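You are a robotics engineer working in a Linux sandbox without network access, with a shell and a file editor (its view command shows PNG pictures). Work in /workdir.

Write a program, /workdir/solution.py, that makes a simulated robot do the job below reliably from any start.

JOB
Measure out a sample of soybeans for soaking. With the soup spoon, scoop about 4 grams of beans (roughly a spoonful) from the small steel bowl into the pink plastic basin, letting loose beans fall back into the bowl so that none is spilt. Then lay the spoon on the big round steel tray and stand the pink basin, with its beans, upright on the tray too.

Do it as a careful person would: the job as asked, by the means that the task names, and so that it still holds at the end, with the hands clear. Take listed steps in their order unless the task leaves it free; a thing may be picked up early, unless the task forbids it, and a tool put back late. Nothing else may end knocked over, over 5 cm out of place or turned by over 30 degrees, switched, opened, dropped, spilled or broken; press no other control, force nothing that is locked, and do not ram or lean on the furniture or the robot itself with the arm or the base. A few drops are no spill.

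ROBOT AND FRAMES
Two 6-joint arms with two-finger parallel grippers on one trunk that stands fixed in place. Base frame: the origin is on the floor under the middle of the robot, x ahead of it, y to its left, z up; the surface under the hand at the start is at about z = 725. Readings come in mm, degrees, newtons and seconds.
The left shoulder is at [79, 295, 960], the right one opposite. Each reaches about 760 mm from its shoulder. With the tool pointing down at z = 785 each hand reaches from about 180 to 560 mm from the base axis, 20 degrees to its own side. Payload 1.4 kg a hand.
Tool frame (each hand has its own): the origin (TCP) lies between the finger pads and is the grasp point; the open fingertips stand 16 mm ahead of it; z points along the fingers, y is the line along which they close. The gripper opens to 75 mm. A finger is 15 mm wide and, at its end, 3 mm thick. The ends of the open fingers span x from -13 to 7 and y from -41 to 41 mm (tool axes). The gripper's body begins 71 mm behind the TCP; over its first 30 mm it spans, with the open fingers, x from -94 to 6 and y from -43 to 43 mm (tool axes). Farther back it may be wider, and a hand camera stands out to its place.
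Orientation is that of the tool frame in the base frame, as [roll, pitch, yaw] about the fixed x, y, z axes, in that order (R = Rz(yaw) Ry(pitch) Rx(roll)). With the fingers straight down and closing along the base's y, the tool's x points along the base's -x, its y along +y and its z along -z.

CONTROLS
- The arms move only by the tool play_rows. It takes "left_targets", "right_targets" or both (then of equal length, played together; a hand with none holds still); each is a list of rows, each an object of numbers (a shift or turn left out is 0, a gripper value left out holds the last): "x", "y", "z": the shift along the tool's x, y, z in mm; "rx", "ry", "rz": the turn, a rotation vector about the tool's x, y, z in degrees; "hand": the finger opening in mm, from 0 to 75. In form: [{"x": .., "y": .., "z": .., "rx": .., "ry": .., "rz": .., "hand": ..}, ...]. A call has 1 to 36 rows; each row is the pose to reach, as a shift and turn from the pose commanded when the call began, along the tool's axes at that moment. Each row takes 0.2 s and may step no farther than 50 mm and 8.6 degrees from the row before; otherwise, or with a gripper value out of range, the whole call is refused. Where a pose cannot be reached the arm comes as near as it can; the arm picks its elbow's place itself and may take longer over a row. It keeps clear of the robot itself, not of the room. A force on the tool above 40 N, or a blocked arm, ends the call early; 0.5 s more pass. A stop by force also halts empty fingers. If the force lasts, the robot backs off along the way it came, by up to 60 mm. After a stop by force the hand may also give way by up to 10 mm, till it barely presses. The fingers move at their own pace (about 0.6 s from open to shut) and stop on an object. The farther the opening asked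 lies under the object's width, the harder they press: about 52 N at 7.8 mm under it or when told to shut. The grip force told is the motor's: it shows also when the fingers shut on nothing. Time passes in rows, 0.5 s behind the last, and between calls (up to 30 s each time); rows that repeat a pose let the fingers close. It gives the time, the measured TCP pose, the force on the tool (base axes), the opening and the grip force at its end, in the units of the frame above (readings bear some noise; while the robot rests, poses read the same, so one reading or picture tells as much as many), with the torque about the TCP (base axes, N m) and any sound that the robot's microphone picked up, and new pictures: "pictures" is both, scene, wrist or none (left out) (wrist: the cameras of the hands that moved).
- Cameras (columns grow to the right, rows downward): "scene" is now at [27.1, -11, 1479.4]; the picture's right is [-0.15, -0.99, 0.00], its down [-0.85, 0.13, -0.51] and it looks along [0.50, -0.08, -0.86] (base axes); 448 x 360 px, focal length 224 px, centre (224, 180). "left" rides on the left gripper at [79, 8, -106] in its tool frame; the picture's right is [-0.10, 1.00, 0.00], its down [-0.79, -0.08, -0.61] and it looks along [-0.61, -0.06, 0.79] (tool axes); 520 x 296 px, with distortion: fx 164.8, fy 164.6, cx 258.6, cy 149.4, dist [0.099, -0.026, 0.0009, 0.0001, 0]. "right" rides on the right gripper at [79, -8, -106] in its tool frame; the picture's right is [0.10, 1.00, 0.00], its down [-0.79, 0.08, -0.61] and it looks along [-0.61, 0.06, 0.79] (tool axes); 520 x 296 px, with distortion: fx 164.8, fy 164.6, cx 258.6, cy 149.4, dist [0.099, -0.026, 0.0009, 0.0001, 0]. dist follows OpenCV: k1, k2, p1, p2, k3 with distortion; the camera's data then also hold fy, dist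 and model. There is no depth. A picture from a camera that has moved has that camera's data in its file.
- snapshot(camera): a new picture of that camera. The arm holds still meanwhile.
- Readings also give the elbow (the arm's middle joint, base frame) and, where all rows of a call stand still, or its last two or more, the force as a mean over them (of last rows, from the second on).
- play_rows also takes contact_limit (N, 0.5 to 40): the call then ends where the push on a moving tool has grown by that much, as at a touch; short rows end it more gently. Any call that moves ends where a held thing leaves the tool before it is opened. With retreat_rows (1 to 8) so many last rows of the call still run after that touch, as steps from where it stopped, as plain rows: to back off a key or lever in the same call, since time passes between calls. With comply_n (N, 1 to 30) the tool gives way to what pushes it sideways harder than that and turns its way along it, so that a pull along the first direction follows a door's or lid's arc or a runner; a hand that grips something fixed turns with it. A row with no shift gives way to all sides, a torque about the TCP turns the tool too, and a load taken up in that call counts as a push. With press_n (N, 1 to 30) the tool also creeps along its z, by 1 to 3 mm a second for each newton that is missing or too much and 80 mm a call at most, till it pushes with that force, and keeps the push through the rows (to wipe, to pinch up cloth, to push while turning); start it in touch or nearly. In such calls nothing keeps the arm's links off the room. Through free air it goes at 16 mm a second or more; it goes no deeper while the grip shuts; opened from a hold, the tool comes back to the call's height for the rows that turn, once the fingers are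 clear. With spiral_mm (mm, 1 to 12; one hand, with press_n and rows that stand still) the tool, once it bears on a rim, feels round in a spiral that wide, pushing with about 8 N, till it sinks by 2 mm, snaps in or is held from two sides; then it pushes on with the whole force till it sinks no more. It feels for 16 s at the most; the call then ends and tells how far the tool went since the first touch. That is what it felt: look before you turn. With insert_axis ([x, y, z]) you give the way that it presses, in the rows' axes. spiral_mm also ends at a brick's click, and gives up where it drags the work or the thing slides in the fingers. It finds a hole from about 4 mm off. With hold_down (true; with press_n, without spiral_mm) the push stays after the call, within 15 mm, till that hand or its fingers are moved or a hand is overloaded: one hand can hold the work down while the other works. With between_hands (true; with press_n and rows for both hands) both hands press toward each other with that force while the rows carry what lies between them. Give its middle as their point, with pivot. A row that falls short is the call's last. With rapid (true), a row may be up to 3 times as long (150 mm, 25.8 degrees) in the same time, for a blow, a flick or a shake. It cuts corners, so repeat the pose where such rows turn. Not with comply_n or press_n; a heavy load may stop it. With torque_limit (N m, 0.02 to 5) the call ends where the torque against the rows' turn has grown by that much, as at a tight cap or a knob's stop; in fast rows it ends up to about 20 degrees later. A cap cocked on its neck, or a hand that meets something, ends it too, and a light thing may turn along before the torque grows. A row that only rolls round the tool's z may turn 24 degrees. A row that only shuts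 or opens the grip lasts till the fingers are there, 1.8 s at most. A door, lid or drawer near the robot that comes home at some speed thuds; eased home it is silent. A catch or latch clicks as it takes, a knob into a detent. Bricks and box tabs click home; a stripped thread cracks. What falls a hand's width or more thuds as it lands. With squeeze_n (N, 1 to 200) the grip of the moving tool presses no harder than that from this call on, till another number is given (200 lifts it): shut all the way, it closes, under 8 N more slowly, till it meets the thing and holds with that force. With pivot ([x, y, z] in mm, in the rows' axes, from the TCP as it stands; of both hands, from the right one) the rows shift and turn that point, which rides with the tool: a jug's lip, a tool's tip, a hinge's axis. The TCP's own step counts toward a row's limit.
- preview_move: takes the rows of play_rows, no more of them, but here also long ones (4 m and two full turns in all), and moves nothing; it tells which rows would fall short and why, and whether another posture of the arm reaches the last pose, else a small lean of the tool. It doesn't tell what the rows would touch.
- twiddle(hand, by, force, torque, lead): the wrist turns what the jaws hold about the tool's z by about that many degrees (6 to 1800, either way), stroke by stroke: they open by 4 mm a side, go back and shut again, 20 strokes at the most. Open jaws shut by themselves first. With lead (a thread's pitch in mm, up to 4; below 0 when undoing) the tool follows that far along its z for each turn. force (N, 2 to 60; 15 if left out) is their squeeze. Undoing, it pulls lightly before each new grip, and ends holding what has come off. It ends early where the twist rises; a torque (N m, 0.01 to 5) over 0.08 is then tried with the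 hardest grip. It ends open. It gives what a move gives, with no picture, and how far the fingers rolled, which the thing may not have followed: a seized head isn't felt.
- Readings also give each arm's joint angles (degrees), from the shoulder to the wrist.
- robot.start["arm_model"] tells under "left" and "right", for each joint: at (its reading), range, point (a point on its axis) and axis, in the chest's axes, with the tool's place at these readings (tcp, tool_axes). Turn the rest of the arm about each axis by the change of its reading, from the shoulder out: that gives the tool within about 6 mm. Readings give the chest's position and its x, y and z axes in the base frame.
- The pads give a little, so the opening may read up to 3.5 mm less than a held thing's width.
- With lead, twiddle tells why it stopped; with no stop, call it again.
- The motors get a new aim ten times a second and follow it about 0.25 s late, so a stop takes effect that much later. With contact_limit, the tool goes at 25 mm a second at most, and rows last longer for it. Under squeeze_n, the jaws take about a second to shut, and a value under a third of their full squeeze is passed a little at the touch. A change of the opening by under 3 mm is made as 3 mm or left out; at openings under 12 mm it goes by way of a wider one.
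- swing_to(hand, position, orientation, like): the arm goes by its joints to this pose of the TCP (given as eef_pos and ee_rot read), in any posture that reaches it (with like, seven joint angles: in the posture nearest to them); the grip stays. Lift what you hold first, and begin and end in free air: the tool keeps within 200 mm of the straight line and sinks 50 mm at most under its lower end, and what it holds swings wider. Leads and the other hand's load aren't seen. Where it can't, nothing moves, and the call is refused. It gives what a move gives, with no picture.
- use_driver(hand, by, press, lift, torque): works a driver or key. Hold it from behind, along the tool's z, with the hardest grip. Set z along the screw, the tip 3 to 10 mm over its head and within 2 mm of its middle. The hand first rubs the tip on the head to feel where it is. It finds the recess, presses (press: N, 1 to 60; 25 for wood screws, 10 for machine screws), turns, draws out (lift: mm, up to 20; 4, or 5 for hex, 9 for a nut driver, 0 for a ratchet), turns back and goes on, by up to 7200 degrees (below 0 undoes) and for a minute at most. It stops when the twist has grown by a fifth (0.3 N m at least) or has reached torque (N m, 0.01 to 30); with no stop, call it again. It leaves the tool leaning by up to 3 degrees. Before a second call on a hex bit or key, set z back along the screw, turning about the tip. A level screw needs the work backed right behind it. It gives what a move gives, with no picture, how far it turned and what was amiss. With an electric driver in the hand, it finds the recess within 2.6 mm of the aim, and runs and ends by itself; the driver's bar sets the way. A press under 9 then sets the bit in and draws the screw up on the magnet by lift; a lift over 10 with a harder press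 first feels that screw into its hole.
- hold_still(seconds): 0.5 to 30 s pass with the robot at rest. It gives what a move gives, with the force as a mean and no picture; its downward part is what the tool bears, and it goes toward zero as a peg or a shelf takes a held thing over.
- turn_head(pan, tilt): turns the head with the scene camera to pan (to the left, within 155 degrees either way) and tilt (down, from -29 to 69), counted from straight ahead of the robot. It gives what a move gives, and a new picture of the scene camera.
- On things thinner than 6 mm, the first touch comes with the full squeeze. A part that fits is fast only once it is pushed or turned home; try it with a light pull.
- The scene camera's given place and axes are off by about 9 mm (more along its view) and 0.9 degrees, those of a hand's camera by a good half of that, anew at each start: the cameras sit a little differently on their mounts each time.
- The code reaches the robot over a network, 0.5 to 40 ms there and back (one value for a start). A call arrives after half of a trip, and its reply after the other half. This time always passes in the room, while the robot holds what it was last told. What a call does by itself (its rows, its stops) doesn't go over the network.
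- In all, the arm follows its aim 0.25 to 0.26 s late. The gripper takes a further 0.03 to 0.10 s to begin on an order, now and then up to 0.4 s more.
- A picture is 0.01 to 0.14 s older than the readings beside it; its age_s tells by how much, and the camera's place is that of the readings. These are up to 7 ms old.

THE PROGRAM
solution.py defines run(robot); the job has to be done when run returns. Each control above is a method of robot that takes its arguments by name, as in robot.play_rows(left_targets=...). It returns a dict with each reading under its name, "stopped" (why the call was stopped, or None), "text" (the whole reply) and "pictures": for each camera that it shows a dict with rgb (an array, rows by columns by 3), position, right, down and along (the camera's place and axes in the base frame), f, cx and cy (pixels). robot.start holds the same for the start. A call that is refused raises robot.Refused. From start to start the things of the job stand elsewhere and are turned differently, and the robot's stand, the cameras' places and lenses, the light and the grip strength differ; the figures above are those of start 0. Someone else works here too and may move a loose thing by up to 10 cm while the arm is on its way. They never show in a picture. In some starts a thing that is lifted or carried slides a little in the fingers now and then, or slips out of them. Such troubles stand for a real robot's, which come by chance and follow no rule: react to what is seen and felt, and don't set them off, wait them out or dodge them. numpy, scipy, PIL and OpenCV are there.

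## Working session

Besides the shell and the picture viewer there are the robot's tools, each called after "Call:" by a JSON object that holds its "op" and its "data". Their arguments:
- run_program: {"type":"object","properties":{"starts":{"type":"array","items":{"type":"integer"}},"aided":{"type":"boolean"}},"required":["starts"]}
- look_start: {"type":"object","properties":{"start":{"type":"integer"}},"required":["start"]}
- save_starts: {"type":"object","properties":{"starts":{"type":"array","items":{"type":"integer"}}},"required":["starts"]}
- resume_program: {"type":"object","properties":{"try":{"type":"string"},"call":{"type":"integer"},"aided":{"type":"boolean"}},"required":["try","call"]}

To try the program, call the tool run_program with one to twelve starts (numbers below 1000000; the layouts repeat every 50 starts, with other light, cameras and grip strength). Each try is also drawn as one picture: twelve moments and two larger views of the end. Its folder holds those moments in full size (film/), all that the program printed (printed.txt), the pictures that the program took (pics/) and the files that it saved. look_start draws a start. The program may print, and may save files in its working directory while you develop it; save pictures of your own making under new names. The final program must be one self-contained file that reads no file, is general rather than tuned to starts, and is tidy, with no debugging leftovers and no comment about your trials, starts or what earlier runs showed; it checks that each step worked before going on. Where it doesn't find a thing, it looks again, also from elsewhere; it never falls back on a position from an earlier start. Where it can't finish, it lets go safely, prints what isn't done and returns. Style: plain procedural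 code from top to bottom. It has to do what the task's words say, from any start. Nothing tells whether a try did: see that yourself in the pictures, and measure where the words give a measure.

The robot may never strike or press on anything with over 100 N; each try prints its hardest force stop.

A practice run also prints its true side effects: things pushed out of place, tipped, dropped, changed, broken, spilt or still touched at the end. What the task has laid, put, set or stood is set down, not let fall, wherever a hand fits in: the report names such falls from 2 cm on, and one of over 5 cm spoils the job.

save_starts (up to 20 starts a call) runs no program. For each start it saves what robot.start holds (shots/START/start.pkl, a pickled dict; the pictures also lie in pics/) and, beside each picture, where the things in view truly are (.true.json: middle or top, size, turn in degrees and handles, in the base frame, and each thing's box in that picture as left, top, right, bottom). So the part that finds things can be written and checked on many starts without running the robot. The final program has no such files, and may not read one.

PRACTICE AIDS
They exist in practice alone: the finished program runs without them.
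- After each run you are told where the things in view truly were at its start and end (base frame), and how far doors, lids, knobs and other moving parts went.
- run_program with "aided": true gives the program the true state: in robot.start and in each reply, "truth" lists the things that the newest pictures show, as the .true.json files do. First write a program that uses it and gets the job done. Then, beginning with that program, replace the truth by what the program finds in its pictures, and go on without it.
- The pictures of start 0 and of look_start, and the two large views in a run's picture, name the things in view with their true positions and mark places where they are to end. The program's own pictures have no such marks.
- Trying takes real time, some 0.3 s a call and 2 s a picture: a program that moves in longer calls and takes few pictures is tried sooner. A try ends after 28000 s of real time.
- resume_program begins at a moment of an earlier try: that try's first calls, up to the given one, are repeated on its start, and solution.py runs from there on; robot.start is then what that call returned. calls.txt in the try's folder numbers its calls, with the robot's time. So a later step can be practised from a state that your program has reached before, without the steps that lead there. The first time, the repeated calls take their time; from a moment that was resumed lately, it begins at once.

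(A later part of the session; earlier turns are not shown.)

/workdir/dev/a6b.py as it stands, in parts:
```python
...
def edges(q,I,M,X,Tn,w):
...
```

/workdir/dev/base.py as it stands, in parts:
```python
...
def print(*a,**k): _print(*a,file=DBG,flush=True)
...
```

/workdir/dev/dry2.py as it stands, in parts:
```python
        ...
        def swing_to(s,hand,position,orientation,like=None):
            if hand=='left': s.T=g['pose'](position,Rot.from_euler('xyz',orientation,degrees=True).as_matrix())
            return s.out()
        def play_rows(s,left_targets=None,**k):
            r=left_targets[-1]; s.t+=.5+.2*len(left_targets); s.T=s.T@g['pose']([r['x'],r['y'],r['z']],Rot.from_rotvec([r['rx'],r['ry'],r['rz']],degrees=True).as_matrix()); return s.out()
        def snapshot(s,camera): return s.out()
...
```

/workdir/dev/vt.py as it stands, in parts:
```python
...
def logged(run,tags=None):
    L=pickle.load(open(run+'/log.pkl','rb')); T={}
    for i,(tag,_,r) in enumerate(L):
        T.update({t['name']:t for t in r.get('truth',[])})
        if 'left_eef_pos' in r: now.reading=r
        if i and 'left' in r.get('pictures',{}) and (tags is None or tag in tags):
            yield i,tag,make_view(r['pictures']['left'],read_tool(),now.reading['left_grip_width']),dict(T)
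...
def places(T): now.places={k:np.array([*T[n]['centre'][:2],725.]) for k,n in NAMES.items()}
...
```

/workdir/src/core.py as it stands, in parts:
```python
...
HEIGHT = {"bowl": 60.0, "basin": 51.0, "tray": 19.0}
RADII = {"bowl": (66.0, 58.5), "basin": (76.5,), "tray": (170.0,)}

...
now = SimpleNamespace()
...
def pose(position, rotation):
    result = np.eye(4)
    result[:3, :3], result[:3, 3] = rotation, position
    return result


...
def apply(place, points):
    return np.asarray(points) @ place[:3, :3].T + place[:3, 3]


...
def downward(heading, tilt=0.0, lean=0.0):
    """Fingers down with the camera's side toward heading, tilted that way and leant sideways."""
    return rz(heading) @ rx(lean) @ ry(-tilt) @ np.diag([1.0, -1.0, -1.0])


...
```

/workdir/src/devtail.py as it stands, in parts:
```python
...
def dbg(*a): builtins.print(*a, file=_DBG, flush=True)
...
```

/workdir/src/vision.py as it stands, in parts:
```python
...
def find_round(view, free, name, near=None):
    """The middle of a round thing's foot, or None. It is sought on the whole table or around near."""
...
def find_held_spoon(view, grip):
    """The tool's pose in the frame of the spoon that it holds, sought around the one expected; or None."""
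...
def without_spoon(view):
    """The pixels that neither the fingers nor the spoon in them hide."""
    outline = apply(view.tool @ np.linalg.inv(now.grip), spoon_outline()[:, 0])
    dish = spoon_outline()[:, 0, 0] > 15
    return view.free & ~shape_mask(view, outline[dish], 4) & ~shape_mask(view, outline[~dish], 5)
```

View /workdir/dev/m0.png

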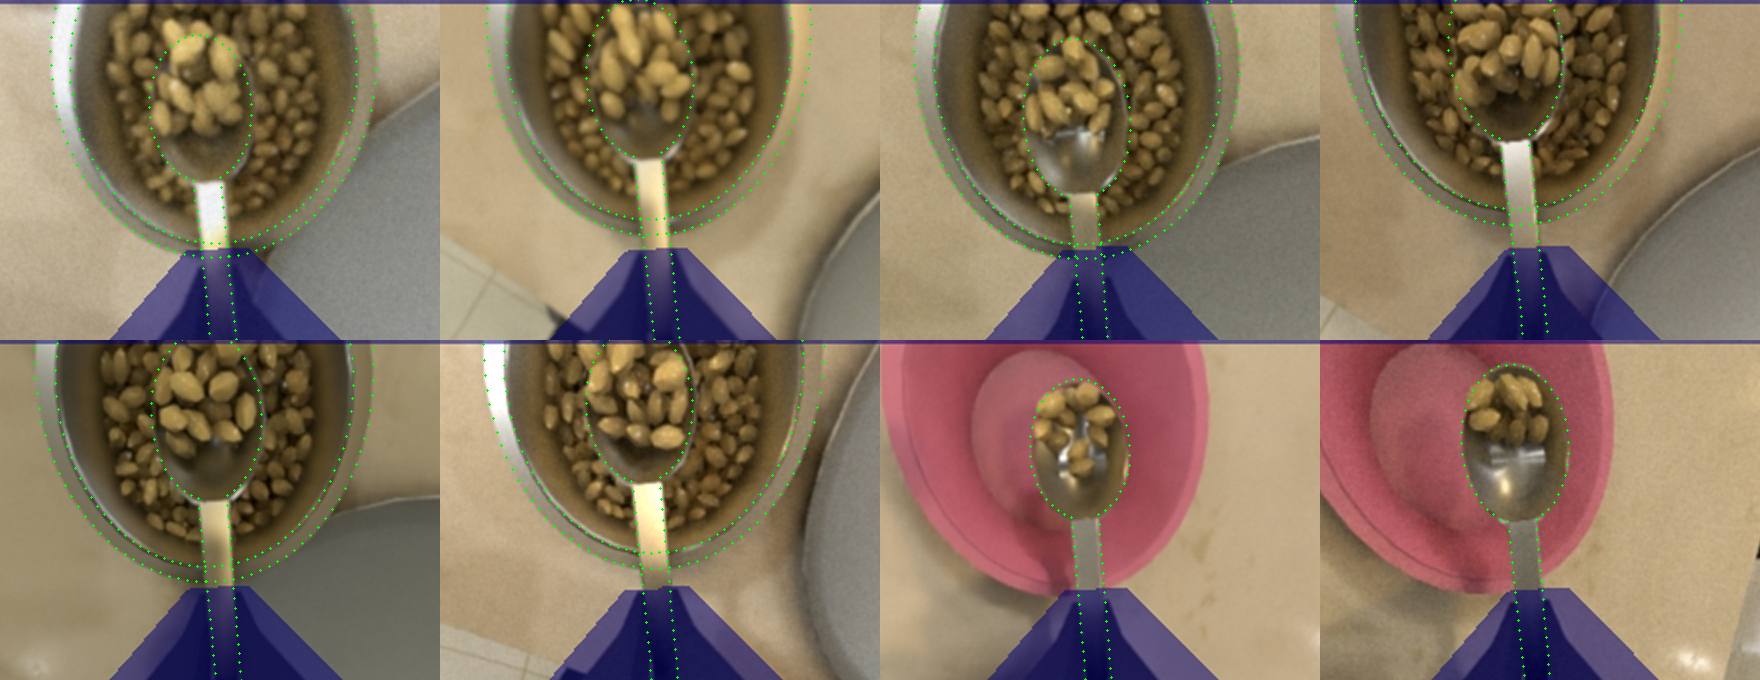

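```bash
cd /workdir && cat > dev/v8.py <<'EOF'
exec(open('dev/vt.py').read())
g=np.random.default_rng(0)
G=pose([-26,0,19.5],downward(0,30))
for run in sorted(glob.glob('runs/01[567]_*')):
    n=0
    for i,tag,v,T in logged(run,['over']):
        n+=1
        if n>2: break
        places(T); H=find_held_spoon(v,G); s=T['soup spoon']
        if H is None or s['centre'][2]<770: continue
        now.grip=H; P=v.tool@np.linalg.inv(H)
        c=find_round(v,without_spoon(v),'bowl',now.places['bowl']+g.uniform(-40,40,3))
        if c is None: continue
        tilt=np.degrees(np.arccos(P[2,2])); pitch=np.degrees(np.arcsin(-P[2,0])); lean=np.sqrt(max(0,tilt**2-pitch**2)); tp=np.sqrt(max(0,s['tilt']**2-lean**2))
        e=apply(P,[0,0,6.5])[2]-s['centre'][2]; ed=e-41.5*(np.sin(np.radians(pitch))-np.sin(np.radians(tp)))
        N=v.tool@np.linalg.inv(G); en=apply(N,[41.5,0,6.5])[2]-(apply(P,[41.5,0,6.5])[2]-ed)
        print(run[5:],f"pitch {pitch:.0f} true {tp:.0f} lean {lean:.0f} | centre err {e:.1f} dish err {ed:.1f} bowl z {c[2]-725:.1f} rel {ed-(c[2]-725):.1f} | nominal dish err {en:.1f}", s['foot_top_z'])
EOF
python3 dev/v8.py
```

```text
015_start19 pitch 21 true 14 lean 16 | centre err -7.4 dish err -12.6 bowl z -10.3 rel -2.3 | nominal dish err -2.7 [799.0, 854.0]
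015_start19 pitch 20 true 14 lean 15 | centre err -6.7 dish err -10.6 bowl z -10.7 rel 0.1 | nominal dish err -3.1 [796.0, 853.0]
015_start24 pitch 14 true 9 lean 10 | centre err -6.3 dish err -9.6 bowl z -3.0 rel -6.6 | nominal dish err -10.7 [808.0, 851.0]
015_start24 pitch 11 true 7 lean 14 | centre err -6.2 dish err -8.9 bowl z -3.2 rel -5.7 | nominal dish err -10.2 [801.0, 844.0]
015_start36 pitch 14 true 18 lean 0 | centre err 3.3 dish err 6.0 bowl z 11.7 rel -5.8 | nominal dish err 8.0 [788.0, 844.0]
015_start36 pitch 16 true 18 lean 1 | centre err 2.0 dish err 3.5 bowl z 13.0 rel -9.5 | nominal dish err 8.2 [788.0, 843.0]
015_start9 pitch 23 true 18 lean 10 | centre err -4.2 dish err -7.7 bowl z -9.3 rel 1.6 | nominal dish err 1.6 [792.0, 851.0]
016_start14 pitch 23 true 20 lean 0 | centre err -3.1 dish err -5.1 bowl z 3.8 rel -8.8 | nominal dish err -3.0 [803.0, 862.0]
016_start14 pitch 22 true 20 lean 1 | centre err -1.3 dish err -2.5 bowl z 4.2 rel -6.7 | nominal dish err -1.8 [797.0, 857.0]
016_start26 pitch 23 true 23 lean 0 | centre err -3.4 dish err -3.5 bowl z 4.0 rel -7.5 | nominal dish err 2.6 [794.0, 859.0]
016_start26 pitch 23 true 23 lean 0 | centre err -2.5 dish err -2.3 bowl z 3.7 rel -6.0 | nominal dish err 2.6 [795.0, 859.0]
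016_start36 pitch 21 true 23 lean 0 | centre err -1.6 dish err -0.1 bowl z 8.6 rel -8.7 | nominal dish err 5.4 [792.0, 859.0]
016_start36 pitch 22 true 23 lean 0 | centre err -2.8 dish err -2.2 bowl z 9.0 rel -11.2 | nominal dish err 4.6 [793.0, 860.0]
016_start44 pitch 19 true 19 lean 1 | centre err -6.2 dish err -6.1 bowl z 3.1 rel -9.2 | nominal dish err -4.6 [802.0, 858.0]
016_start44 pitch 18 true 19 lean 0 | centre err -3.8 dish err -3.2 bowl z 3.1 rel -6.3 | nominal dish err -3.5 [801.0, 858.0]
017_start14 pitch 13 true 13 lean 0 | centre err -1.2 dish err -1.1 bowl z 3.2 rel -4.3 | nominal dish err -2.7 [796.0, 840.0]
017_start14 pitch 16 true 14 lean 1 | centre err -1.7 dish err -3.4 bowl z 3.7 rel -7.0 | nominal dish err -1.4 [789.0, 835.0]
017_start26 pitch 17 true 16 lean 0 | centre err -2.1 dish err -2.8 bowl z 4.9 rel -7.7 | nominal dish err 2.8 [787.0, 838.0]
017_start26 pitch 17 true 17 lean 0 | centre err -3.0 dish err -3.2 bowl z 4.0 rel -7.2 | nominal dish err 3.7 [786.0, 838.0]
017_start27 pitch 11 true 15 lean 0 | centre err 4.4 dish err 7.0 bowl z 9.7 rel -2.7 | nominal dish err 2.8 [788.0, 837.0]
017_start27 pitch 14 true 15 lean 0 | centre err 3.6 dish err 4.2 bowl z 10.4 rel -6.2 | nominal dish err 2.6 [786.0, 835.0]
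017_start36 pitch 12 true 17 lean 0 | centre err 0.5 dish err 4.1 bowl z 10.7 rel -6.6 | nominal dish err 5.0 [785.0, 837.0]
017_start36 pitch 13 true 17 lean 0 | centre err 2.8 dish err 5.7 bowl z -2.3 rel 8.1 | nominal dish err 5.6 [784.0, 837.0]
017_start40 pitch 12 true 14 lean 0 | centre err -3.2 dish err -2.0 bowl z 6.8 rel -8.8 | nominal dish err -3.5 [794.0, 841.0]
017_start40 pitch 13 true 14 lean 0 | centre err -1.5 dish err -0.7 bowl z 7.5 rel -8.2 | nominal dish err -2.8 [793.0, 839.0]
017_start44 pitch 11 true 12 lean 0 | centre err -5.9 dish err -5.3 bowl z 3.3 rel -8.6 | nominal dish err -5.7 [796.0, 838.0]
017_start44 pitch 10 true 12 lean 0 | centre err -3.7 dish err -2.4 bowl z 3.4 rel -5.8 | nominal dish err -4.8 [798.0, 839.0]
```

```bash
cd /workdir && sed -i 's/RADII = {"bowl": (66.0, 58.5), "basin": (76.5,), "tray": (170.0,)}/RADII = {"bowl": (68.0, 60.0), "basin": (77.0,), "tray": (171.0,)}/' src/core.py && python3 dev/v8.py | awk '{print $17}' | tr '\n' ' '; python3 - <<'EOF'
import pickle
L=pickle.load(open('/workdir/runs/015_start19/log.pkl','rb'))
for t,_,r in L[::-1]:
    if t=='pile' and r.get('truth'):
        for x in r['truth']: print(x)
        break
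print([k for k in L[-1][2].keys()]); print(L[0][2].keys())
for run in ('017_start14','017_start36','017_start27','017_start44'):
    print(run)
    import subprocess; print(subprocess.run(f"grep -A7 -m1 'snapshot near' /workdir/runs/{run}/dbg.txt | cut -c1-150; grep -B5 -A2 'snapshot laid' /workdir/runs/{run}/dbg.txt | cut -c1-150",shell=True,capture_output=True,text=True).stdout)
EOF
```

```text
-15.9 -16.0 -8.1 -8.1 7.2 8.7 -16.3 -1.4 -0.7 -1.1 -1.0 3.9 3.9 -1.8 -1.8 -1.8 -1.0 0.2 -0.8 5.1 5.0 5.9 6.2 2.0 2.3 -1.8 -1.2 {'name': 'soup spoon', 'centre': [560.0, 283.0, 797.0], 'size': [40.0, 135.0, 13.0], 'yaw': -92.0, 'tilt': 46, 'foot_top_z': [744.0, 851.0]}
{'name': 'steel bowl', 'centre': [570.0, 91.0, 755.0], 'size': [120.0, 120.0, 61.0], 'yaw': -105.0, 'tilt': 0, 'foot_top_z': [725.0, 786.0]}
{'name': 'plastic basin', 'centre': [611.0, 303.0, 751.0], 'size': [140.0, 140.0, 51.0], 'yaw': 147.0, 'tilt': 0, 'foot_top_z': [725.0, 776.0]}
{'name': 'round tray', 'centre': [460.0, -178.0, 735.0], 'size': [340.0, 340.0, 20.0], 'yaw': 90.0, 'tilt': 0, 'foot_top_z': [725.0, 745.0]}
{'name': 'tea cup', 'centre': [502.0, -619.0, 781.0], 'size': [60.0, 60.0, 45.0], 'yaw': 90.0, 'tilt': 0, 'foot_top_z': [759.0, 804.0]}
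['stopped', 'text', 'taken', 'truth', 'pictures']
dict_keys(['stopped', 'text', 'time_s', 'left_eef_pos', 'left_ee_rot', 'left_wrist_force', 'left_moment', 'left_grip_width', 'left_gripper_force', 'left_joint angles', 'left_elbow', 'right_eef_pos', 'right_ee_rot', 'right_wrist_force', 'right_moment', 'right_grip_width', 'right_gripper_force', 'right_joint angles', 'right_elbow', 'chest position', 'chest axes', 'head pan, tilt', 'truth', 'pictures', 'arm_model'])
017_start14
[6] snapshot near t=None p=None F=None w=None
   truth near {'name': 'soup spoon', 'centre': [340.0, 294.0, 731.0], 'size': [40.0, 135.0, 13.0], 'yaw': -21.0, 'tilt': 0, 'foot_top_z': [725.0, 738.
[7] play_rows near t=8.9 p=[350.5, 319.8, 742.3] F=[-3.8, -0.8, 5.1] w=33.9
   want [349.3 318.3 737.5] off [1.2 1.5 4.8]
[8] play_rows near t=10.3 p=[352.6, 319.7, 742.5] F=[-1.1, 0.3, 4.5] w=10.9
[9] play_rows near t=12.0 p=[350.5, 318.6, 854.0] F=[1.6, 0.7, -2.7] w=10.9
   want [349.3 318.3 854.5] off [ 1.2  0.3 -0.5]
[10] snapshot lifted t=None p=None F=None w=None
[123] play_rows tray t=207.7 p=[337.2, -224.2, 761.6] F=[4.8, -6.0, -0.4] w=10.9
   want [ 338.4 -225.5  764.5] off [-1.2  1.3 -2.9]
[124] play_rows tray t=209.3 p=[340.6, -230.5, 755.7] F=[-5.0, 4.3, 3.4] w=10.9
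   want [ 338.4 -225.5  743.5] off [ 2.2 -5.  12.2]
[125] play_rows tray t=211.5 p=[340.6, -231.7, 759.1] F=[-5.0, 4.9, 1.1] w=29.8
[126] snapshot laid t=None p=None F=None w=None
   truth laid {'name': 'soup spoon', 'centre': [330.0, -249.0, 735.0], 'size': [40.0, 135.0, 13.0], 'yaw': -31.0, 'tilt': 0, 'foot_top_z': [729.0, 742
[127] play_rows laid t=213.2 p=[339.2, -225.7, 850.2] F=[-3.5, 4.4, -0.5] w=29.8

017_start36
[6] snapshot near t=None p=None F=None w=None
   truth near {'name': 'soup spoon', 'centre': [292.0, 347.0, 731.0], 'size': [40.0, 135.0, 13.0], 'yaw': -5.0, 'tilt': 0, 'foot_top_z': [725.0, 738.0
[7] play_rows near t=9.2 p=[294.8, 374.3, 744.2] F=[-1.8, -1.4, 6.3] w=34.5
   want [294.3 372.9 737.5] off [0.5 1.4 6.7]
[8] play_rows near t=10.5 p=[293.7, 374.2, 743.6] F=[-1.8, -0.7, 6.9] w=11.0
[9] play_rows near t=12.2 p=[294.8, 374.0, 853.5] F=[-2.3, -0.8, -2.6] w=11.0
   want [294.3 372.9 854.5] off [ 0.5  1.1 -1. ]
[10] snapshot lifted t=None p=None F=None w=None
[123] play_rows tray t=192.1 p=[307.7, -178.4, 761.4] F=[0.7, -1.0, 0.5] w=10.9
   want [ 310.  -180.1  764.5] off [-2.3  1.7 -3.1]
[124] play_rows tray t=193.6 p=[310.9, -180.3, 745.8] F=[-4.0, 4.3, 2.4] w=10.9
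   want [ 310.  -180.1  743.5] off [ 0.9 -0.2  2.3]
[125] play_rows tray t=195.8 p=[310.1, -180.8, 746.1] F=[-0.6, 0.1, -0.6] w=29.9
[126] snapshot laid t=None p=None F=None w=None
   truth laid {'name': 'soup spoon', 'centre': [289.0, -210.0, 735.0], 'size': [40.0, 135.0, 13.0], 'yaw': -29.0, 'tilt': 0, 'foot_top_z': [729.0, 742
[127] play_rows laid t=197.6 p=[311.2, -179.2, 847.1] F=[-0.3, -1.0, -2.1] w=29.9

017_start27
[6] snapshot near t=None p=None F=None w=None
   truth near {'name': 'soup spoon', 'centre': [296.0, 353.0, 731.0], 'size': [40.0, 135.0, 13.0], 'yaw': -153.0, 'tilt': 0, 'foot_top_z': [725.0, 738
[7] play_rows near t=8.5 p=[310.0, 329.4, 748.7] F=[-2.8, -2.0, 11.4] w=34.5
   want [307.8 329.8 737.5] off [ 2.2 -0.4 11.2]
[8] play_rows near t=9.9 p=[309.5, 328.6, 748.7] F=[-0.3, -3.6, 9.0] w=11.1
[9] play_rows near t=11.6 p=[309.1, 329.9, 854.3] F=[-1.2, 0.1, -2.4] w=11.1
   want [307.8 329.8 854.5] off [ 1.3  0.1 -0.2]
[10] snapshot lifted t=None p=None F=None w=None
[118] play_rows tray t=168.6 p=[336.7, -165.0, 762.4] F=[-1.5, 1.7, 1.7] w=11.1
   want [ 338.  -166.1  764.5] off [-1.3  1.1 -2.1]
[119] play_rows tray t=170.1 p=[339.6, -166.2, 745.9] F=[-5.0, 3.9, 3.1] w=11.1
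   want [ 338.  -166.1  743.5] off [ 1.6 -0.1  2.4]
[120] play_rows tray t=171.8 p=[339.2, -166.4, 746.4] F=[0.4, 1.2, -0.1] w=30.0
[121] snapshot laid t=None p=None F=None w=None
   truth laid {'name': 'soup spoon', 'centre': [323.0, -189.0, 735.0], 'size': [40.0, 135.0, 13.0], 'yaw': -29.0, 'tilt': 0, 'foot_top_z': [729.0, 742
[122] play_rows laid t=173.6 p=[339.1, -164.4, 846.4] F=[-1.2, 1.6, -2.4] w=30.0

017_start44
[6] snapshot near t=None p=None F=None w=None
   truth near {'name': 'soup spoon', 'centre': [376.0, 235.0, 731.0], 'size': [40.0, 135.0, 13.0], 'yaw': -25.0, 'tilt': 0, 'foot_top_z': [725.0, 738.
[7] play_rows near t=8.6 p=[389.9, 259.5, 745.6] F=[-3.9, -1.2, 6.1] w=33.5
   want [387.  258.6 737.5] off [2.9 0.9 8.1]
[8] play_rows near t=10.0 p=[392.5, 258.3, 745.5] F=[-2.4, -0.9, 5.6] w=10.9
[9] play_rows near t=11.7 p=[386.7, 256.6, 852.3] F=[-0.9, -0.9, -1.8] w=10.9
   want [387.  258.6 854.5] off [-0.3 -2.  -2.2]
[10] snapshot lifted t=None p=None F=None w=None
[118] play_rows tray t=167.3 p=[351.6, -203.7, 762.5] F=[-1.5, 1.3, 1.0] w=10.9
   want [ 353.  -205.5  764.5] off [-1.4  1.8 -2. ]
[119] play_rows tray t=169.0 p=[355.9, -210.0, 752.3] F=[3.8, -3.3, 0.7] w=10.9
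   want [ 353.  -205.5  743.5] off [ 2.9 -4.5  8.8]
[120] play_rows tray t=170.3 p=[356.4, -210.4, 751.7] F=[-4.9, 4.5, 2.7] w=29.9
[121] snapshot laid t=None p=None F=None w=None
   truth laid {'name': 'soup spoon', 'centre': [340.0, -239.0, 735.0], 'size': [40.0, 135.0, 13.0], 'yaw': -27.0, 'tilt': 0, 'foot_top_z': [729.0, 742
[122] play_rows laid t=172.1 p=[351.3, -203.4, 845.8] F=[-1.8, -0.7, -3.8] w=29.9
```

```bash
cd /workdir && cat > src/core.py <<'EOF'
from functools import lru_cache
from types import SimpleNamespace

import cv2
import numpy as np
from scipy import ndimage
from scipy.spatial.transform import Rotation

# Lengths are in mm and angles in degrees. A pose is a 4 x 4 matrix.
TABLE = 725.0
TRAY_FLOOR = TABLE + 4

# The round things: the rim's height and the radii of its clear edges, the outer one first.
HEIGHT = {"bowl": 60.0, "basin": 51.0, "tray": 19.0}
RADII = {"bowl": (68.0, 60.0), "basin": (77.0,), "tray": (171.0,)}
BASIN_FLOOR, BASIN_SLOPE = 49.0, 22.0

# The spoon's frame lies under its middle, x toward the dish and z up.
TIP = np.array([67.5, 0.0, 13.0])

# A soybean weighs about half a gram.
BEANS_WANTED = 8
BEAN_AREA = 55.0

# The left arm: shoulder, joint ranges less a margin, and the lag of each joint by friction.
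SHOULDER = np.array([60.0, 300.0, 960.0])
LOWEST = np.array([-145, -85, 28, -86, 10, -116.0])
HIGHEST = np.array([170, 115, 172, 86, 170, 116.0])
LAG = np.array([0.2, 0.65, 0.5, 0.3, 0.25, 0.25])

# What is known: the last reading, the commanded and the wanted tool pose, the round things' places, the lying
# spoon's pose, the name of what is held and the tool's pose in that thing's frame.
now = SimpleNamespace(robot=None, reading=None, command=None, aim=None, places={}, spoon=None, held=None, grip=None)


class Failed(Exception):
    """The job cannot go on."""


class Interrupted(Exception):
    """A step has to begin again: the arm met something, lost what it held or does not see what it expected."""


# ---------------------------------------------------------------- geometry

def rx(angle):
    c, s = np.cos(np.radians(angle)), np.sin(np.radians(angle))
    return np.array([[1, 0, 0], [0, c, -s], [0, s, c]])


def ry(angle):
    c, s = np.cos(np.radians(angle)), np.sin(np.radians(angle))
    return np.array([[c, 0, s], [0, 1, 0], [-s, 0, c]])


def rz(angle):
    c, s = np.cos(np.radians(angle)), np.sin(np.radians(angle))
    return np.array([[c, -s, 0], [s, c, 0], [0, 0, 1]])


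def pose(position, rotation):
    result = np.eye(4)
    result[:3, :3], result[:3, 3] = rotation, position
    return result


def upright(position, heading, z=TABLE):
    return pose([position[0], position[1], z], rz(heading))


def raised(place, height):
    return pose(place[:3, 3] + [0, 0, height], place[:3, :3])


def apply(place, points):
    return np.asarray(points) @ place[:3, :3].T + place[:3, 3]


def toward(heading):
    return rz(heading)[:, 0]


def bearing(vector):
    return np.degrees(np.arctan2(vector[1], vector[0]))


def outward(point):
    """The heading from the left shoulder to a point."""
    return bearing(point - SHOULDER)


def flat_distance(a, b):
    return np.hypot(a[..., 0] - b[..., 0], a[..., 1] - b[..., 1])


def turn_between(a, b):
    return np.degrees(np.arccos(np.clip((np.sum(a[:3, :3] * b[:3, :3]) - 1) / 2, -1, 1)))


def downward(heading, tilt=0.0, lean=0.0):
    """Fingers down with the camera's side toward heading, tilted that way and leant sideways."""
    return rz(heading) @ rx(lean) @ ry(-tilt) @ np.diag([1.0, -1.0, -1.0])


def between(a, b, step, turn):
    """Poses along the straight way from a to b, without a."""
    vector = Rotation.from_matrix(a[:3, :3].T @ b[:3, :3]).as_rotvec()
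    count = int(np.ceil(max(np.linalg.norm(b[:3, 3] - a[:3, 3]) / step, turn_between(a, b) / turn, 1)))
    return [pose(a[:3, 3] + (b[:3, 3] - a[:3, 3]) * part,
                 a[:3, :3] @ Rotation.from_rotvec(vector * part).as_matrix())
            for part in np.arange(1, count + 1) / count]


def ring(radius, z, count=24, stretch=1.0, phase=0.0):
    """Points of a level circle, or of an ellipse stretched along x."""
    angles = np.arange(count) * 2 * np.pi / count + phase
    return np.c_[stretch * radius * np.cos(angles), radius * np.sin(angles), np.full(count, z)]


def dish_ring(grow=0.0, count=24, phase=0.0):
    """The rim of the spoon's dish, in the spoon's frame."""
    return ring(19.8 + grow, 13, count, (26 + grow) / (19.8 + grow), phase) + [41.5, 0, 0]


def skin(name):
    """Points on the outside of a thing, in its own frame."""
    if name == "spoon":
        return np.concatenate([dish_ring(0, 8), [(41.5, 0, 0), (0, 0, 10), (-35, 0, 10), (-67.5, 0, 10)]])
    return np.concatenate([ring(RADII[name][0], HEIGHT[name]), ring(RADII[name][0] - 25, 0)])


# ---------------------------------------------------------------- the left arm

def tool_at(joints):
    swing, shoulder, elbow, wrist, side, roll = joints
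    point = ([20, 0, 0] + 264 * ry(shoulder)[:, 2] + 252.2 * ry(shoulder + elbow - 13.77)[:, 2]
             + 74 * ry(shoulder + elbow + wrist)[:, 2])
    rotation = rz(-swing) @ ry(shoulder + elbow + wrist) @ rx(90 - side) @ rz(-roll)
    return pose(SHOULDER + rz(-swing) @ point + rotation @ [44, 0, 166.5], rotation)


def joints_for(tool):
    """The joint angles that put the tool there, or None."""
    centre = apply(tool, [-44, 0, -166.5]) - SHOULDER
    swing = -bearing(centre)
    axes, centre = rz(swing) @ tool[:3, :3], rz(swing) @ centre
    pitch = np.degrees(np.arctan2(axes[0, 2], axes[2, 2])) % 360
    out, _, up = centre - [20, 0, 0] - 74 * ry(pitch)[:, 2]
    cosine = (out ** 2 + up ** 2 - 264 ** 2 - 252.2 ** 2) / (2 * 264 * 252.2)
    if abs(cosine) > 1:
        return None
    shoulder = bearing([up, out]) - bearing([264 + 252.2 * cosine, 252.2 * np.sqrt(1 - cosine ** 2)])
    elbow = np.degrees(np.arccos(cosine)) + 13.77
    joints = np.array([swing, shoulder, elbow, pitch - shoulder - elbow,
                       np.degrees(np.arccos(np.clip(-axes[1, 2], -1, 1))), bearing(ry(pitch)[:, 0] @ axes)])
    return joints if (joints > LOWEST).all() and (joints < HIGHEST).all() else None


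def reachable(tools):
    return all(joints_for(tool) is not None for tool in tools)


@lru_cache(maxsize=None)
def hand_points(opening):
    """Points on the skin of the fingers, the gripper, the wrist and the camera, in the tool's frame."""
    points = []
    for z, back, thick in ((16, -10, 3), (0, -26, 8), (-18, -48, 15), (-35, -72, 24), (-52, -96, 32), (-85, -96, 32)):
        for x in np.linspace(back, 6, 2 + int(-back / 25)):
            points += [(x, side * (opening / 2 + out), z) for side in (-1, 1) for out in (0, thick)]
    for angle in range(0, 360, 45):
        points += [[-44, 0, z] + 45 * toward(angle) for z in (-120, -170, -215)]
        points += [[90, 8, -120] + 22 * turn @ toward(angle) for turn in (np.eye(3), rx(90))]
    return np.array(points + [(20, 8, -120), (50, 8, -120)], float)


def clearance(points, ignore=()):
    """How near the points come to the round things, the table and the robot's base plate."""
    points = np.reshape(points, (-1, 3))
    gaps = [np.maximum(points[:, 0] - 166, points[:, 2] - 850)]
    if "table" not in ignore:
        gaps.append(points[:, 2] - TABLE)
    for name, centre in now.places.items():
        if name not in ignore and name != now.held:
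            out = flat_distance(points, centre) - RADII[name][0]
            out = np.abs(out + 10) - 10 if name == "tray" else out
            up = points[:, 2] - TABLE - HEIGHT[name]
            gaps.append(np.where((out > 0) & (up > 0), np.hypot(out, up), np.maximum(out, up)))
    return np.min(gaps)


def room(tools, opening, ignore=()):
    """The hand's least clearance at these poses; very negative where one is out of reach."""
    if not reachable(tools):
        return -1000.0
    return clearance([apply(tool, hand_points(opening)) for tool in tools], ignore)


# ---------------------------------------------------------------- moving

def read_tool():
    reading = now.reading
    return pose(reading["left_eef_pos"], Rotation.from_euler("xyz", reading["left_ee_rot"], degrees=True).as_matrix())


def read_joints():
    return np.delete(now.reading["left_joint angles"], 2)


def read_opening():
    return round(now.reading["left_grip_width"])


def play(commands, opening=None):
    """Sends poses as rows. After an early end the arm's command is taken to be where it stands."""
    for first in range(0, len(commands), 36):
        rows = []
        for command in commands[first:first + 36]:
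            change = np.linalg.inv(now.command) @ command
            numbers = [*change[:3, 3], *Rotation.from_matrix(change[:3, :3]).as_rotvec(degrees=True)]
            rows.append(dict(zip(("x", "y", "z", "rx", "ry", "rz"), map(float, numbers))))
            if opening is not None:
                rows[-1]["hand"] = float(opening)
        now.reading = now.robot.play_rows(left_targets=rows)
        now.command = command
        if now.reading["stopped"]:
            now.command = now.aim = read_tool()
            raise Interrupted(now.reading["stopped"])


def follow(way, opening=None):
    """Runs through a list of joint angles, leading each joint by its lag."""
    commands, last, lead = [], read_joints(), np.zeros(6)
    for joints in way:
        lead = np.where(np.abs(joints - last) > 0.05, np.sign(joints - last) * LAG, lead)
        commands += between(commands[-1] if commands else now.command, tool_at(joints + lead), 48, 8.4)
        last = joints
    now.aim = tool_at(way[-1])
    play(commands, opening)
    dbg("   want", now.aim[:3, 3], "off", read_tool()[:3, 3] - now.aim[:3, 3])


def joint_way(stops, step=38.0, turn=7.0):
    """Evenly spaced joint angles through a list of postures, without the first."""
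    way = []
    for start, goal in zip(stops, stops[1:]):
        tools = [tool_at(joints) for joints in np.linspace(start, goal, 9)]
        count = 8 * max(max(np.linalg.norm(a[:3, 3] - b[:3, 3]) / step, turn_between(a, b) / turn)
                        for a, b in zip(tools, tools[1:]))
        way += list(np.linspace(start, goal, int(count) + 2)[1:])
    return way


def glide(tools, step=20.0, turn=4.0):
    """Moves the tool in straight lines through the given poses."""
    way = [joints_for(tool) for a, b in zip([now.aim] + tools, tools) for tool in between(a, b, step, turn)]
    if way[-1] is None:
        raise Interrupted("a pose is out of reach")
    follow([joints for joints in way if joints is not None])


def rise(height):
    """Moves the tool straight up, as far as the arm reaches."""
    tools = [raised(now.aim, up) for up in np.linspace(0, height, 6)[1:]]
    tools = [tool for tool in tools if reachable([tool])]
    if tools:
        glide(tools[-1:])


def travel(goal, opening=None):
    """Moves the tool to a pose through free air, in an arc as high as the things on the way ask for."""
    start, end = read_joints(), joints_for(goal)
    if end is None:
        raise Interrupted("a pose is out of reach")
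    points = hand_points(max(read_opening(), opening or 0))
    if now.held:
        points = np.concatenate([points, apply(np.linalg.inv(now.grip), skin(now.held))])
    ends = [apply(tool_at(joints), points) for joints in (start, end)]
    spare = [clearance(skin_at_end) - 4 for skin_at_end in ends]
    options = []
    for lift in (0, 5, 10, 16, 24, 34):
        up = np.array([0, -lift, 0, 0, 0, 0])
        way = joint_way([start, start + up, end + up, end] if lift else [start, end])
        worst = 0
        for joints in way:
            here = apply(tool_at(joints), points)
            away = [np.linalg.norm(here - skin_at_end, axis=1).mean() for skin_at_end in ends]
            worst = min(worst, clearance(here) - min(35, *(gap + 0.2 * far for gap, far in zip(spare, away))))
        options.append((worst, way))
        if worst == 0:
            break
    follow(max(options, key=lambda option: option[0])[1], opening)


def touch_down(tool):
    """Lowers the tool to a pose, and on till it or what it holds bears on the ground."""
    for depth in (7, 13, 19, 25):
        glide([raised(tool, -depth)], step=6)
        if read_tool()[2, 3] - now.aim[2, 3] > 2.5:
            return
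    raise Interrupted("the hand finds no ground")


def set_fingers(opening):
    play([now.command] * 3, opening)
    return now.reading["left_grip_width"]


def let_go(opening):
    now.held = None
    set_fingers(opening)


EOF
cat > src/vision.py <<'EOF'
# ---------------------------------------------------------------- seeing

def rim_outline(name):
    """The edges of a round thing's rim, as pairs of points close together."""
    return np.concatenate([np.stack([ring(radius, HEIGHT[name], 72, phase=phase) for phase in (0, 0.01)], 1)
                           for radius in RADII[name]])


def spoon_outline(tail=-66.0):
    """The edges of the spoon from its tip to tail, as pairs of points close together."""
    handle = [[(x, y, 12), (x + 0.3, y, 12)] for x in np.arange(13, tail, -4.0) for y in (-5.5, 5.5)]
    dish = np.stack([dish_ring(0, 44, phase) for phase in (0, 0.01)], 1)
    return np.concatenate([dish[dish[:, 0, 0] > 16.5], np.reshape(handle, (-1, 2, 3))])


def project(view, points):
    """Pixel columns and rows of points; far outside the picture where the camera cannot see them."""
    local = (np.asarray(points) - view.position) @ view.axes
    flat = local[..., :2] / np.maximum(local[..., 2:], 1e-6)
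    square = np.sum(flat ** 2, -1, keepdims=True)
    pixels = flat * (1 + view.bend[0] * square + view.bend[1] * square ** 2) * view.focal + view.middle
    return np.where(square < 3.5, pixels, -1000).astype(np.float32)


def sample(image, pixels):
    rows = pixels.reshape(-1, pixels.shape[-2], 2)
    return cv2.remap(np.float32(image), rows, None, cv2.INTER_LINEAR).reshape(pixels.shape[:-1] + image.shape[2:])


def shape_mask(view, points, grow=0):
    """The pixels covered by the convex hull of points."""
    mask = np.zeros(view.lab.shape[:2], np.uint8)
    pixels = project(view, points)
    pixels = pixels[pixels[:, 0] > -1000]
    if len(pixels) > 2:
        cv2.fillConvexPoly(mask, cv2.convexHull(np.round(pixels).astype(np.int32)), 1)
    return cv2.dilate(mask, np.ones((2 * grow + 1, 2 * grow + 1))) > 0


def edge_field(lab, blur):
    """Edge directions as doubled-angle vectors, of length near 1 at any clear edge."""
    smooth = cv2.GaussianBlur(lab * np.float32([1, 1.5, 1.5]), (0, 0), blur)
    down, right = np.gradient(smooth, axis=(0, 1))
    power = np.sum(right ** 2 + down ** 2, -1)
    field = np.stack([np.sum(right ** 2 - down ** 2, -1), np.sum(2 * right * down, -1)], -1)
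    return field / (power + 10 * np.percentile(power[power > 0], 30) + 0.5)[..., None]


def make_view(shot, tool=None):
    """A picture with its camera; for the hand's camera the fingers' pixels are marked as not free."""
    view = SimpleNamespace(
        position=np.array(shot["position"]), axes=np.array([shot["right"], shot["down"], shot["along"]]).T,
        focal=np.array([shot["f"], shot.get("fy", shot["f"])]), middle=np.array([shot["cx"], shot["cy"]]),
        bend=shot.get("dist", [0, 0]), rgb=shot["rgb"].astype(np.float32) / 255, tool=tool)
    view.lab = cv2.cvtColor(view.rgb, cv2.COLOR_RGB2Lab)
    view.edges = edge_field(view.lab, 0.8)
    view.free = np.zeros(view.lab.shape[:2], bool)
    view.free[2:-2, 2:-2] = True
    if tool is not None:
        points = hand_points(read_opening() + 1)
        points = points[(points[:, 0] < 10) & (points[:, 2] > -90)]
        for part in (points[:, 1] > 0, points[:, 1] < 0, points[:, 2] < -50):
            view.free &= ~shape_mask(view, apply(tool, points[part]), 6)
    return view


def look(camera):
    shot = now.robot.snapshot(camera=camera)["pictures"][camera]
    return make_view(shot, read_tool() if camera == "left" else None)


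def top_view(view, free, near, reach, z, size):
    """The picture as seen from above on the level z, around near or over all the table: places, colours, visibility."""
    low, high = ((120, -480), (820, 540)) if near is None else (near[:2] - reach, near[:2] + reach)
    x, y = np.meshgrid(np.arange(low[0], high[0], size), np.arange(low[1], high[1], size))
    cells = np.stack([x, y, np.full(x.shape, z)], -1)
    pixels = project(view, cells)
    return cells, sample(view.lab, pixels), sample(free, pixels) > 0.99


def outline_map(field, outline, size):
    """How well the outline, set at each cell of a top view, runs along edges."""
    reach = int(np.abs(outline[:, 0, :2]).max() / size) + 2
    kernel = np.zeros((2 * reach + 1, 2 * reach + 1, 2), np.float32)
    angle = 2 * np.radians(bearing((outline[:, 1] - outline[:, 0]).T))
    column, row = np.round(outline[:, 0, :2] / size).astype(int).T + reach
    np.add.at(kernel, (row, column), -np.c_[np.cos(angle), np.sin(angle)] / len(outline))
    return sum(cv2.filter2D(field[..., k], -1, kernel[..., k], borderType=cv2.BORDER_CONSTANT) for k in (0, 1))


def outline_match(view, free, outlines):
    """For outlines in the room: how well their visible parts run along edges, and the share that is visible."""
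    pixels = project(view, outlines)
    along = pixels[..., 1, :] - pixels[..., 0, :]
    angle = 2 * np.arctan2(along[..., 1], along[..., 0])
    field, seen = sample(view.edges, pixels[..., 0, :]), sample(free, pixels[..., 0, :])
    match = -seen * (field[..., 0] * np.cos(angle) + field[..., 1] * np.sin(angle))
    return match.sum(-1) / (seen.sum(-1) + 0.1 * seen.shape[-1]), seen.mean(-1)


def fit_outline(view, free, outline, start, spread, slack):
    """Shifts and turns an outline from the pose start till it matches the picture best.

    Spread and slack hold three shifts and three turns in the outline's own axes: how far to search, and how far
    to stray at a small cost. Gives the pose, the match and the share of the outline that is visible.
    """
    generator = np.random.default_rng(0)
    best = np.zeros((12, 6))
    for scale in np.geomspace(1, 0.04, 10):
        trials = np.concatenate([best, np.repeat(best, 30, 0) + generator.normal(size=(360, 6)) * spread * scale])
        turns = start[:3, :3] @ Rotation.from_rotvec(trials[:, 3:], degrees=True).as_matrix()
        shifts = apply(start, trials[:, :3])
        points = outline.reshape(-1, 3) @ turns.transpose(0, 2, 1) + shifts[:, None]
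        match, seen = outline_match(view, free, points.reshape(len(trials), -1, 2, 3))
        order = np.argsort(0.01 * np.sum((trials / slack) ** 2, 1) - match)
        best = trials[order[:12]]
    return pose(shifts[order[0]], turns[order[0]]), match[order[0]], seen[order[0]]


def find_round(view, name, near=None):
    """The middle of a round thing's foot, or None. It is sought on the whole table or around near."""
    radius, size, outline = RADII[name][0], 2.5, rim_outline(name)
    cells, lab, seen = top_view(view, view.free, near, radius + 120, TABLE + HEIGHT[name], size)
    if seen.sum() < 200:
        return None
    brightest = np.percentile(view.lab[view.free][:, 0], 70)
    light, red, yellow = np.moveaxis(lab, -1, 0)
    colour = {"basin": (red > 18) & (yellow < red),
              "bowl": (yellow > 0.3 * light + 3) & (yellow > 1.5 * red) & (light < 0.85 * brightest),
              "tray": light > 22}[name]
    span = np.linspace(-1, 1, int(1.3 * radius / size))
    inside = np.hypot(span, span[:, None]) < 1
    coloured, visible = (cv2.filter2D(np.float32(part), -1, inside / inside.sum()) for part in (colour & seen, seen))
    field = cv2.GaussianBlur(edge_field(lab, 1.0) * seen[..., None], (0, 0), 1.2)
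    score = outline_map(field, outline, size) * np.minimum(2 * coloured / (visible + 0.1), 1)
    guess = upright(cells.reshape(-1, 3)[np.argmax(score)], 0)
    depth = 0 if view.tool is None else 7
    place, match, share = fit_outline(view, view.free, outline, guess, [6, 6, depth, 0, 0, 0], [100, 100, 10, 1, 1, 1])
    dbg("   round", name, place[:3, 3], f"{score.max():.2f} {match:.2f} {share:.2f}"); now.debug = (score.max(), match, share)
    return place[:3, 3] if score.max() > 0.1 and match > 0.4 and share > 0.35 else None


def find_spoon(view, near=None):
    """The pose of the spoon where it lies, or None. It is sought on the whole table or around near."""
    free, outline = view.free.copy(), spoon_outline()
    size, depth = (2.5, 0) if view.tool is None else (2.0, 4)
    for name in {"bowl", "basin"} & set(now.places):
        free &= ~shape_mask(view, skin(name) + now.places[name], 1)
    cells, lab, seen = top_view(view, free, near, 190, TABLE + 12, size)
    if seen.sum() < 200:
        return None
    field = cv2.GaussianBlur(edge_field(lab, 0.8) * seen[..., None], (0, 0), 1.0)
    in_dish = outline[:, 0, 0] > 15
    guesses = []
    for heading in range(0, 360, 10):
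        dish, handle = (outline_map(field, outline[part] @ rz(heading).T, size) for part in (in_dish, ~in_dish))
        score = np.maximum(dish, 0) * (np.maximum(handle, 0) + 0.1)
        guesses.append((score.max(), upright(cells.reshape(-1, 3)[np.argmax(score)], heading)))
    best, best_quality = None, 0.35
    for _, guess in sorted(guesses, key=lambda guess: -guess[0])[:3]:
        place, match, share = fit_outline(view, free, outline, guess, [4, 3, depth, 0, 0, 4], [100, 100, 6, 1, 1, 100])
        # A steel dish is full of lights and darks, and the ground about it is plain.
        dish = view.lab[shape_mask(view, apply(place, dish_ring(-3))) & free]
        pixels = project(view, apply(place, np.delete(dish_ring(12, 60), range(22, 39), 0)))
        around = sample(view.lab, pixels)[sample(free, pixels) > 0.99]
        if match > 0.45 and share > 0.55 and min(len(around), len(dish)) > 15:
            ground = np.median(around, 0)
            quality = match - 0.7 * np.percentile(np.linalg.norm(around - ground, axis=1), 80) / ground[0]
            if quality > best_quality and dish[:, 0].std() > 0.12 * ground[0]:
                best, best_quality = place, quality
    dbg("   spoon", None if best is None else np.r_[best[:3, 3], bearing(best[:3, 0])], f"{best_quality:.2f}"); now.debug = (best_quality,)
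    return None if best is None else upright(best[:3, 3], bearing(best[:3, 0]))


def find_grip(view):
    """The tool's pose in the frame of what it holds, sought around the last one known; None if nothing is there."""
    hinge = np.eye(4)
    if now.held == "spoon":
        hinge[:3, 3] = now.grip[0, 3], 0, 12
        outline, spread, slack = spoon_outline(hinge[0, 3]), [7, 2, 2, 0, 5, 1.5], [15, 5, 3, 1, 10, 2]
    else:
        hinge[:3, 3] = now.grip[:3, 3]
        outline, spread, slack = rim_outline("basin"), [3, 3, 4, 4, 4, 3], [5, 5, 6, 8, 6, 5]
    start = view.tool @ np.linalg.inv(now.grip) @ hinge
    place, match, share = fit_outline(view, view.free, outline - hinge[:3, 3], start, spread, slack)
    dbg("   grip", (np.linalg.inv(start) @ place)[:3, 3], Rotation.from_matrix(start[:3, :3].T @ place[:3, :3]).as_rotvec(degrees=True), f"{match:.2f} {share:.2f}"); now.debug = (match, share)
    return hinge @ np.linalg.inv(place) @ view.tool if match > 0.33 and share > 0.35 else None


def bean_cover(view):
    """The area that beans cover on the basin's floor, or None where part of the floor is hidden."""
    centre, size = now.places["basin"], 0.7
    cells, _, seen = top_view(view, view.free, centre, 62, centre[2] + 6, size)
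    floor = flat_distance(cells, centre) < BASIN_FLOOR + 7
    if seen[floor].mean() < 0.97:
        return None
    red, green, blue = np.moveaxis(sample(view.rgb, project(view, cells)), -1, 0)
    yellow = (green - blue) / (red + 0.02)
    share = (yellow - np.median(yellow[floor])) / 0.45
    beans = ndimage.binary_dilation(ndimage.gaussian_filter(share, 1.5) > 0.35, iterations=4) & floor & seen
    return share[beans].sum() * size ** 2


def inspect():
    """Looks with the hand's camera and notes the grip and the round things nearby. Gives the view and their names."""
    view, found = look("left"), []
    if now.held:
        grip = find_grip(view)
        if grip is None:
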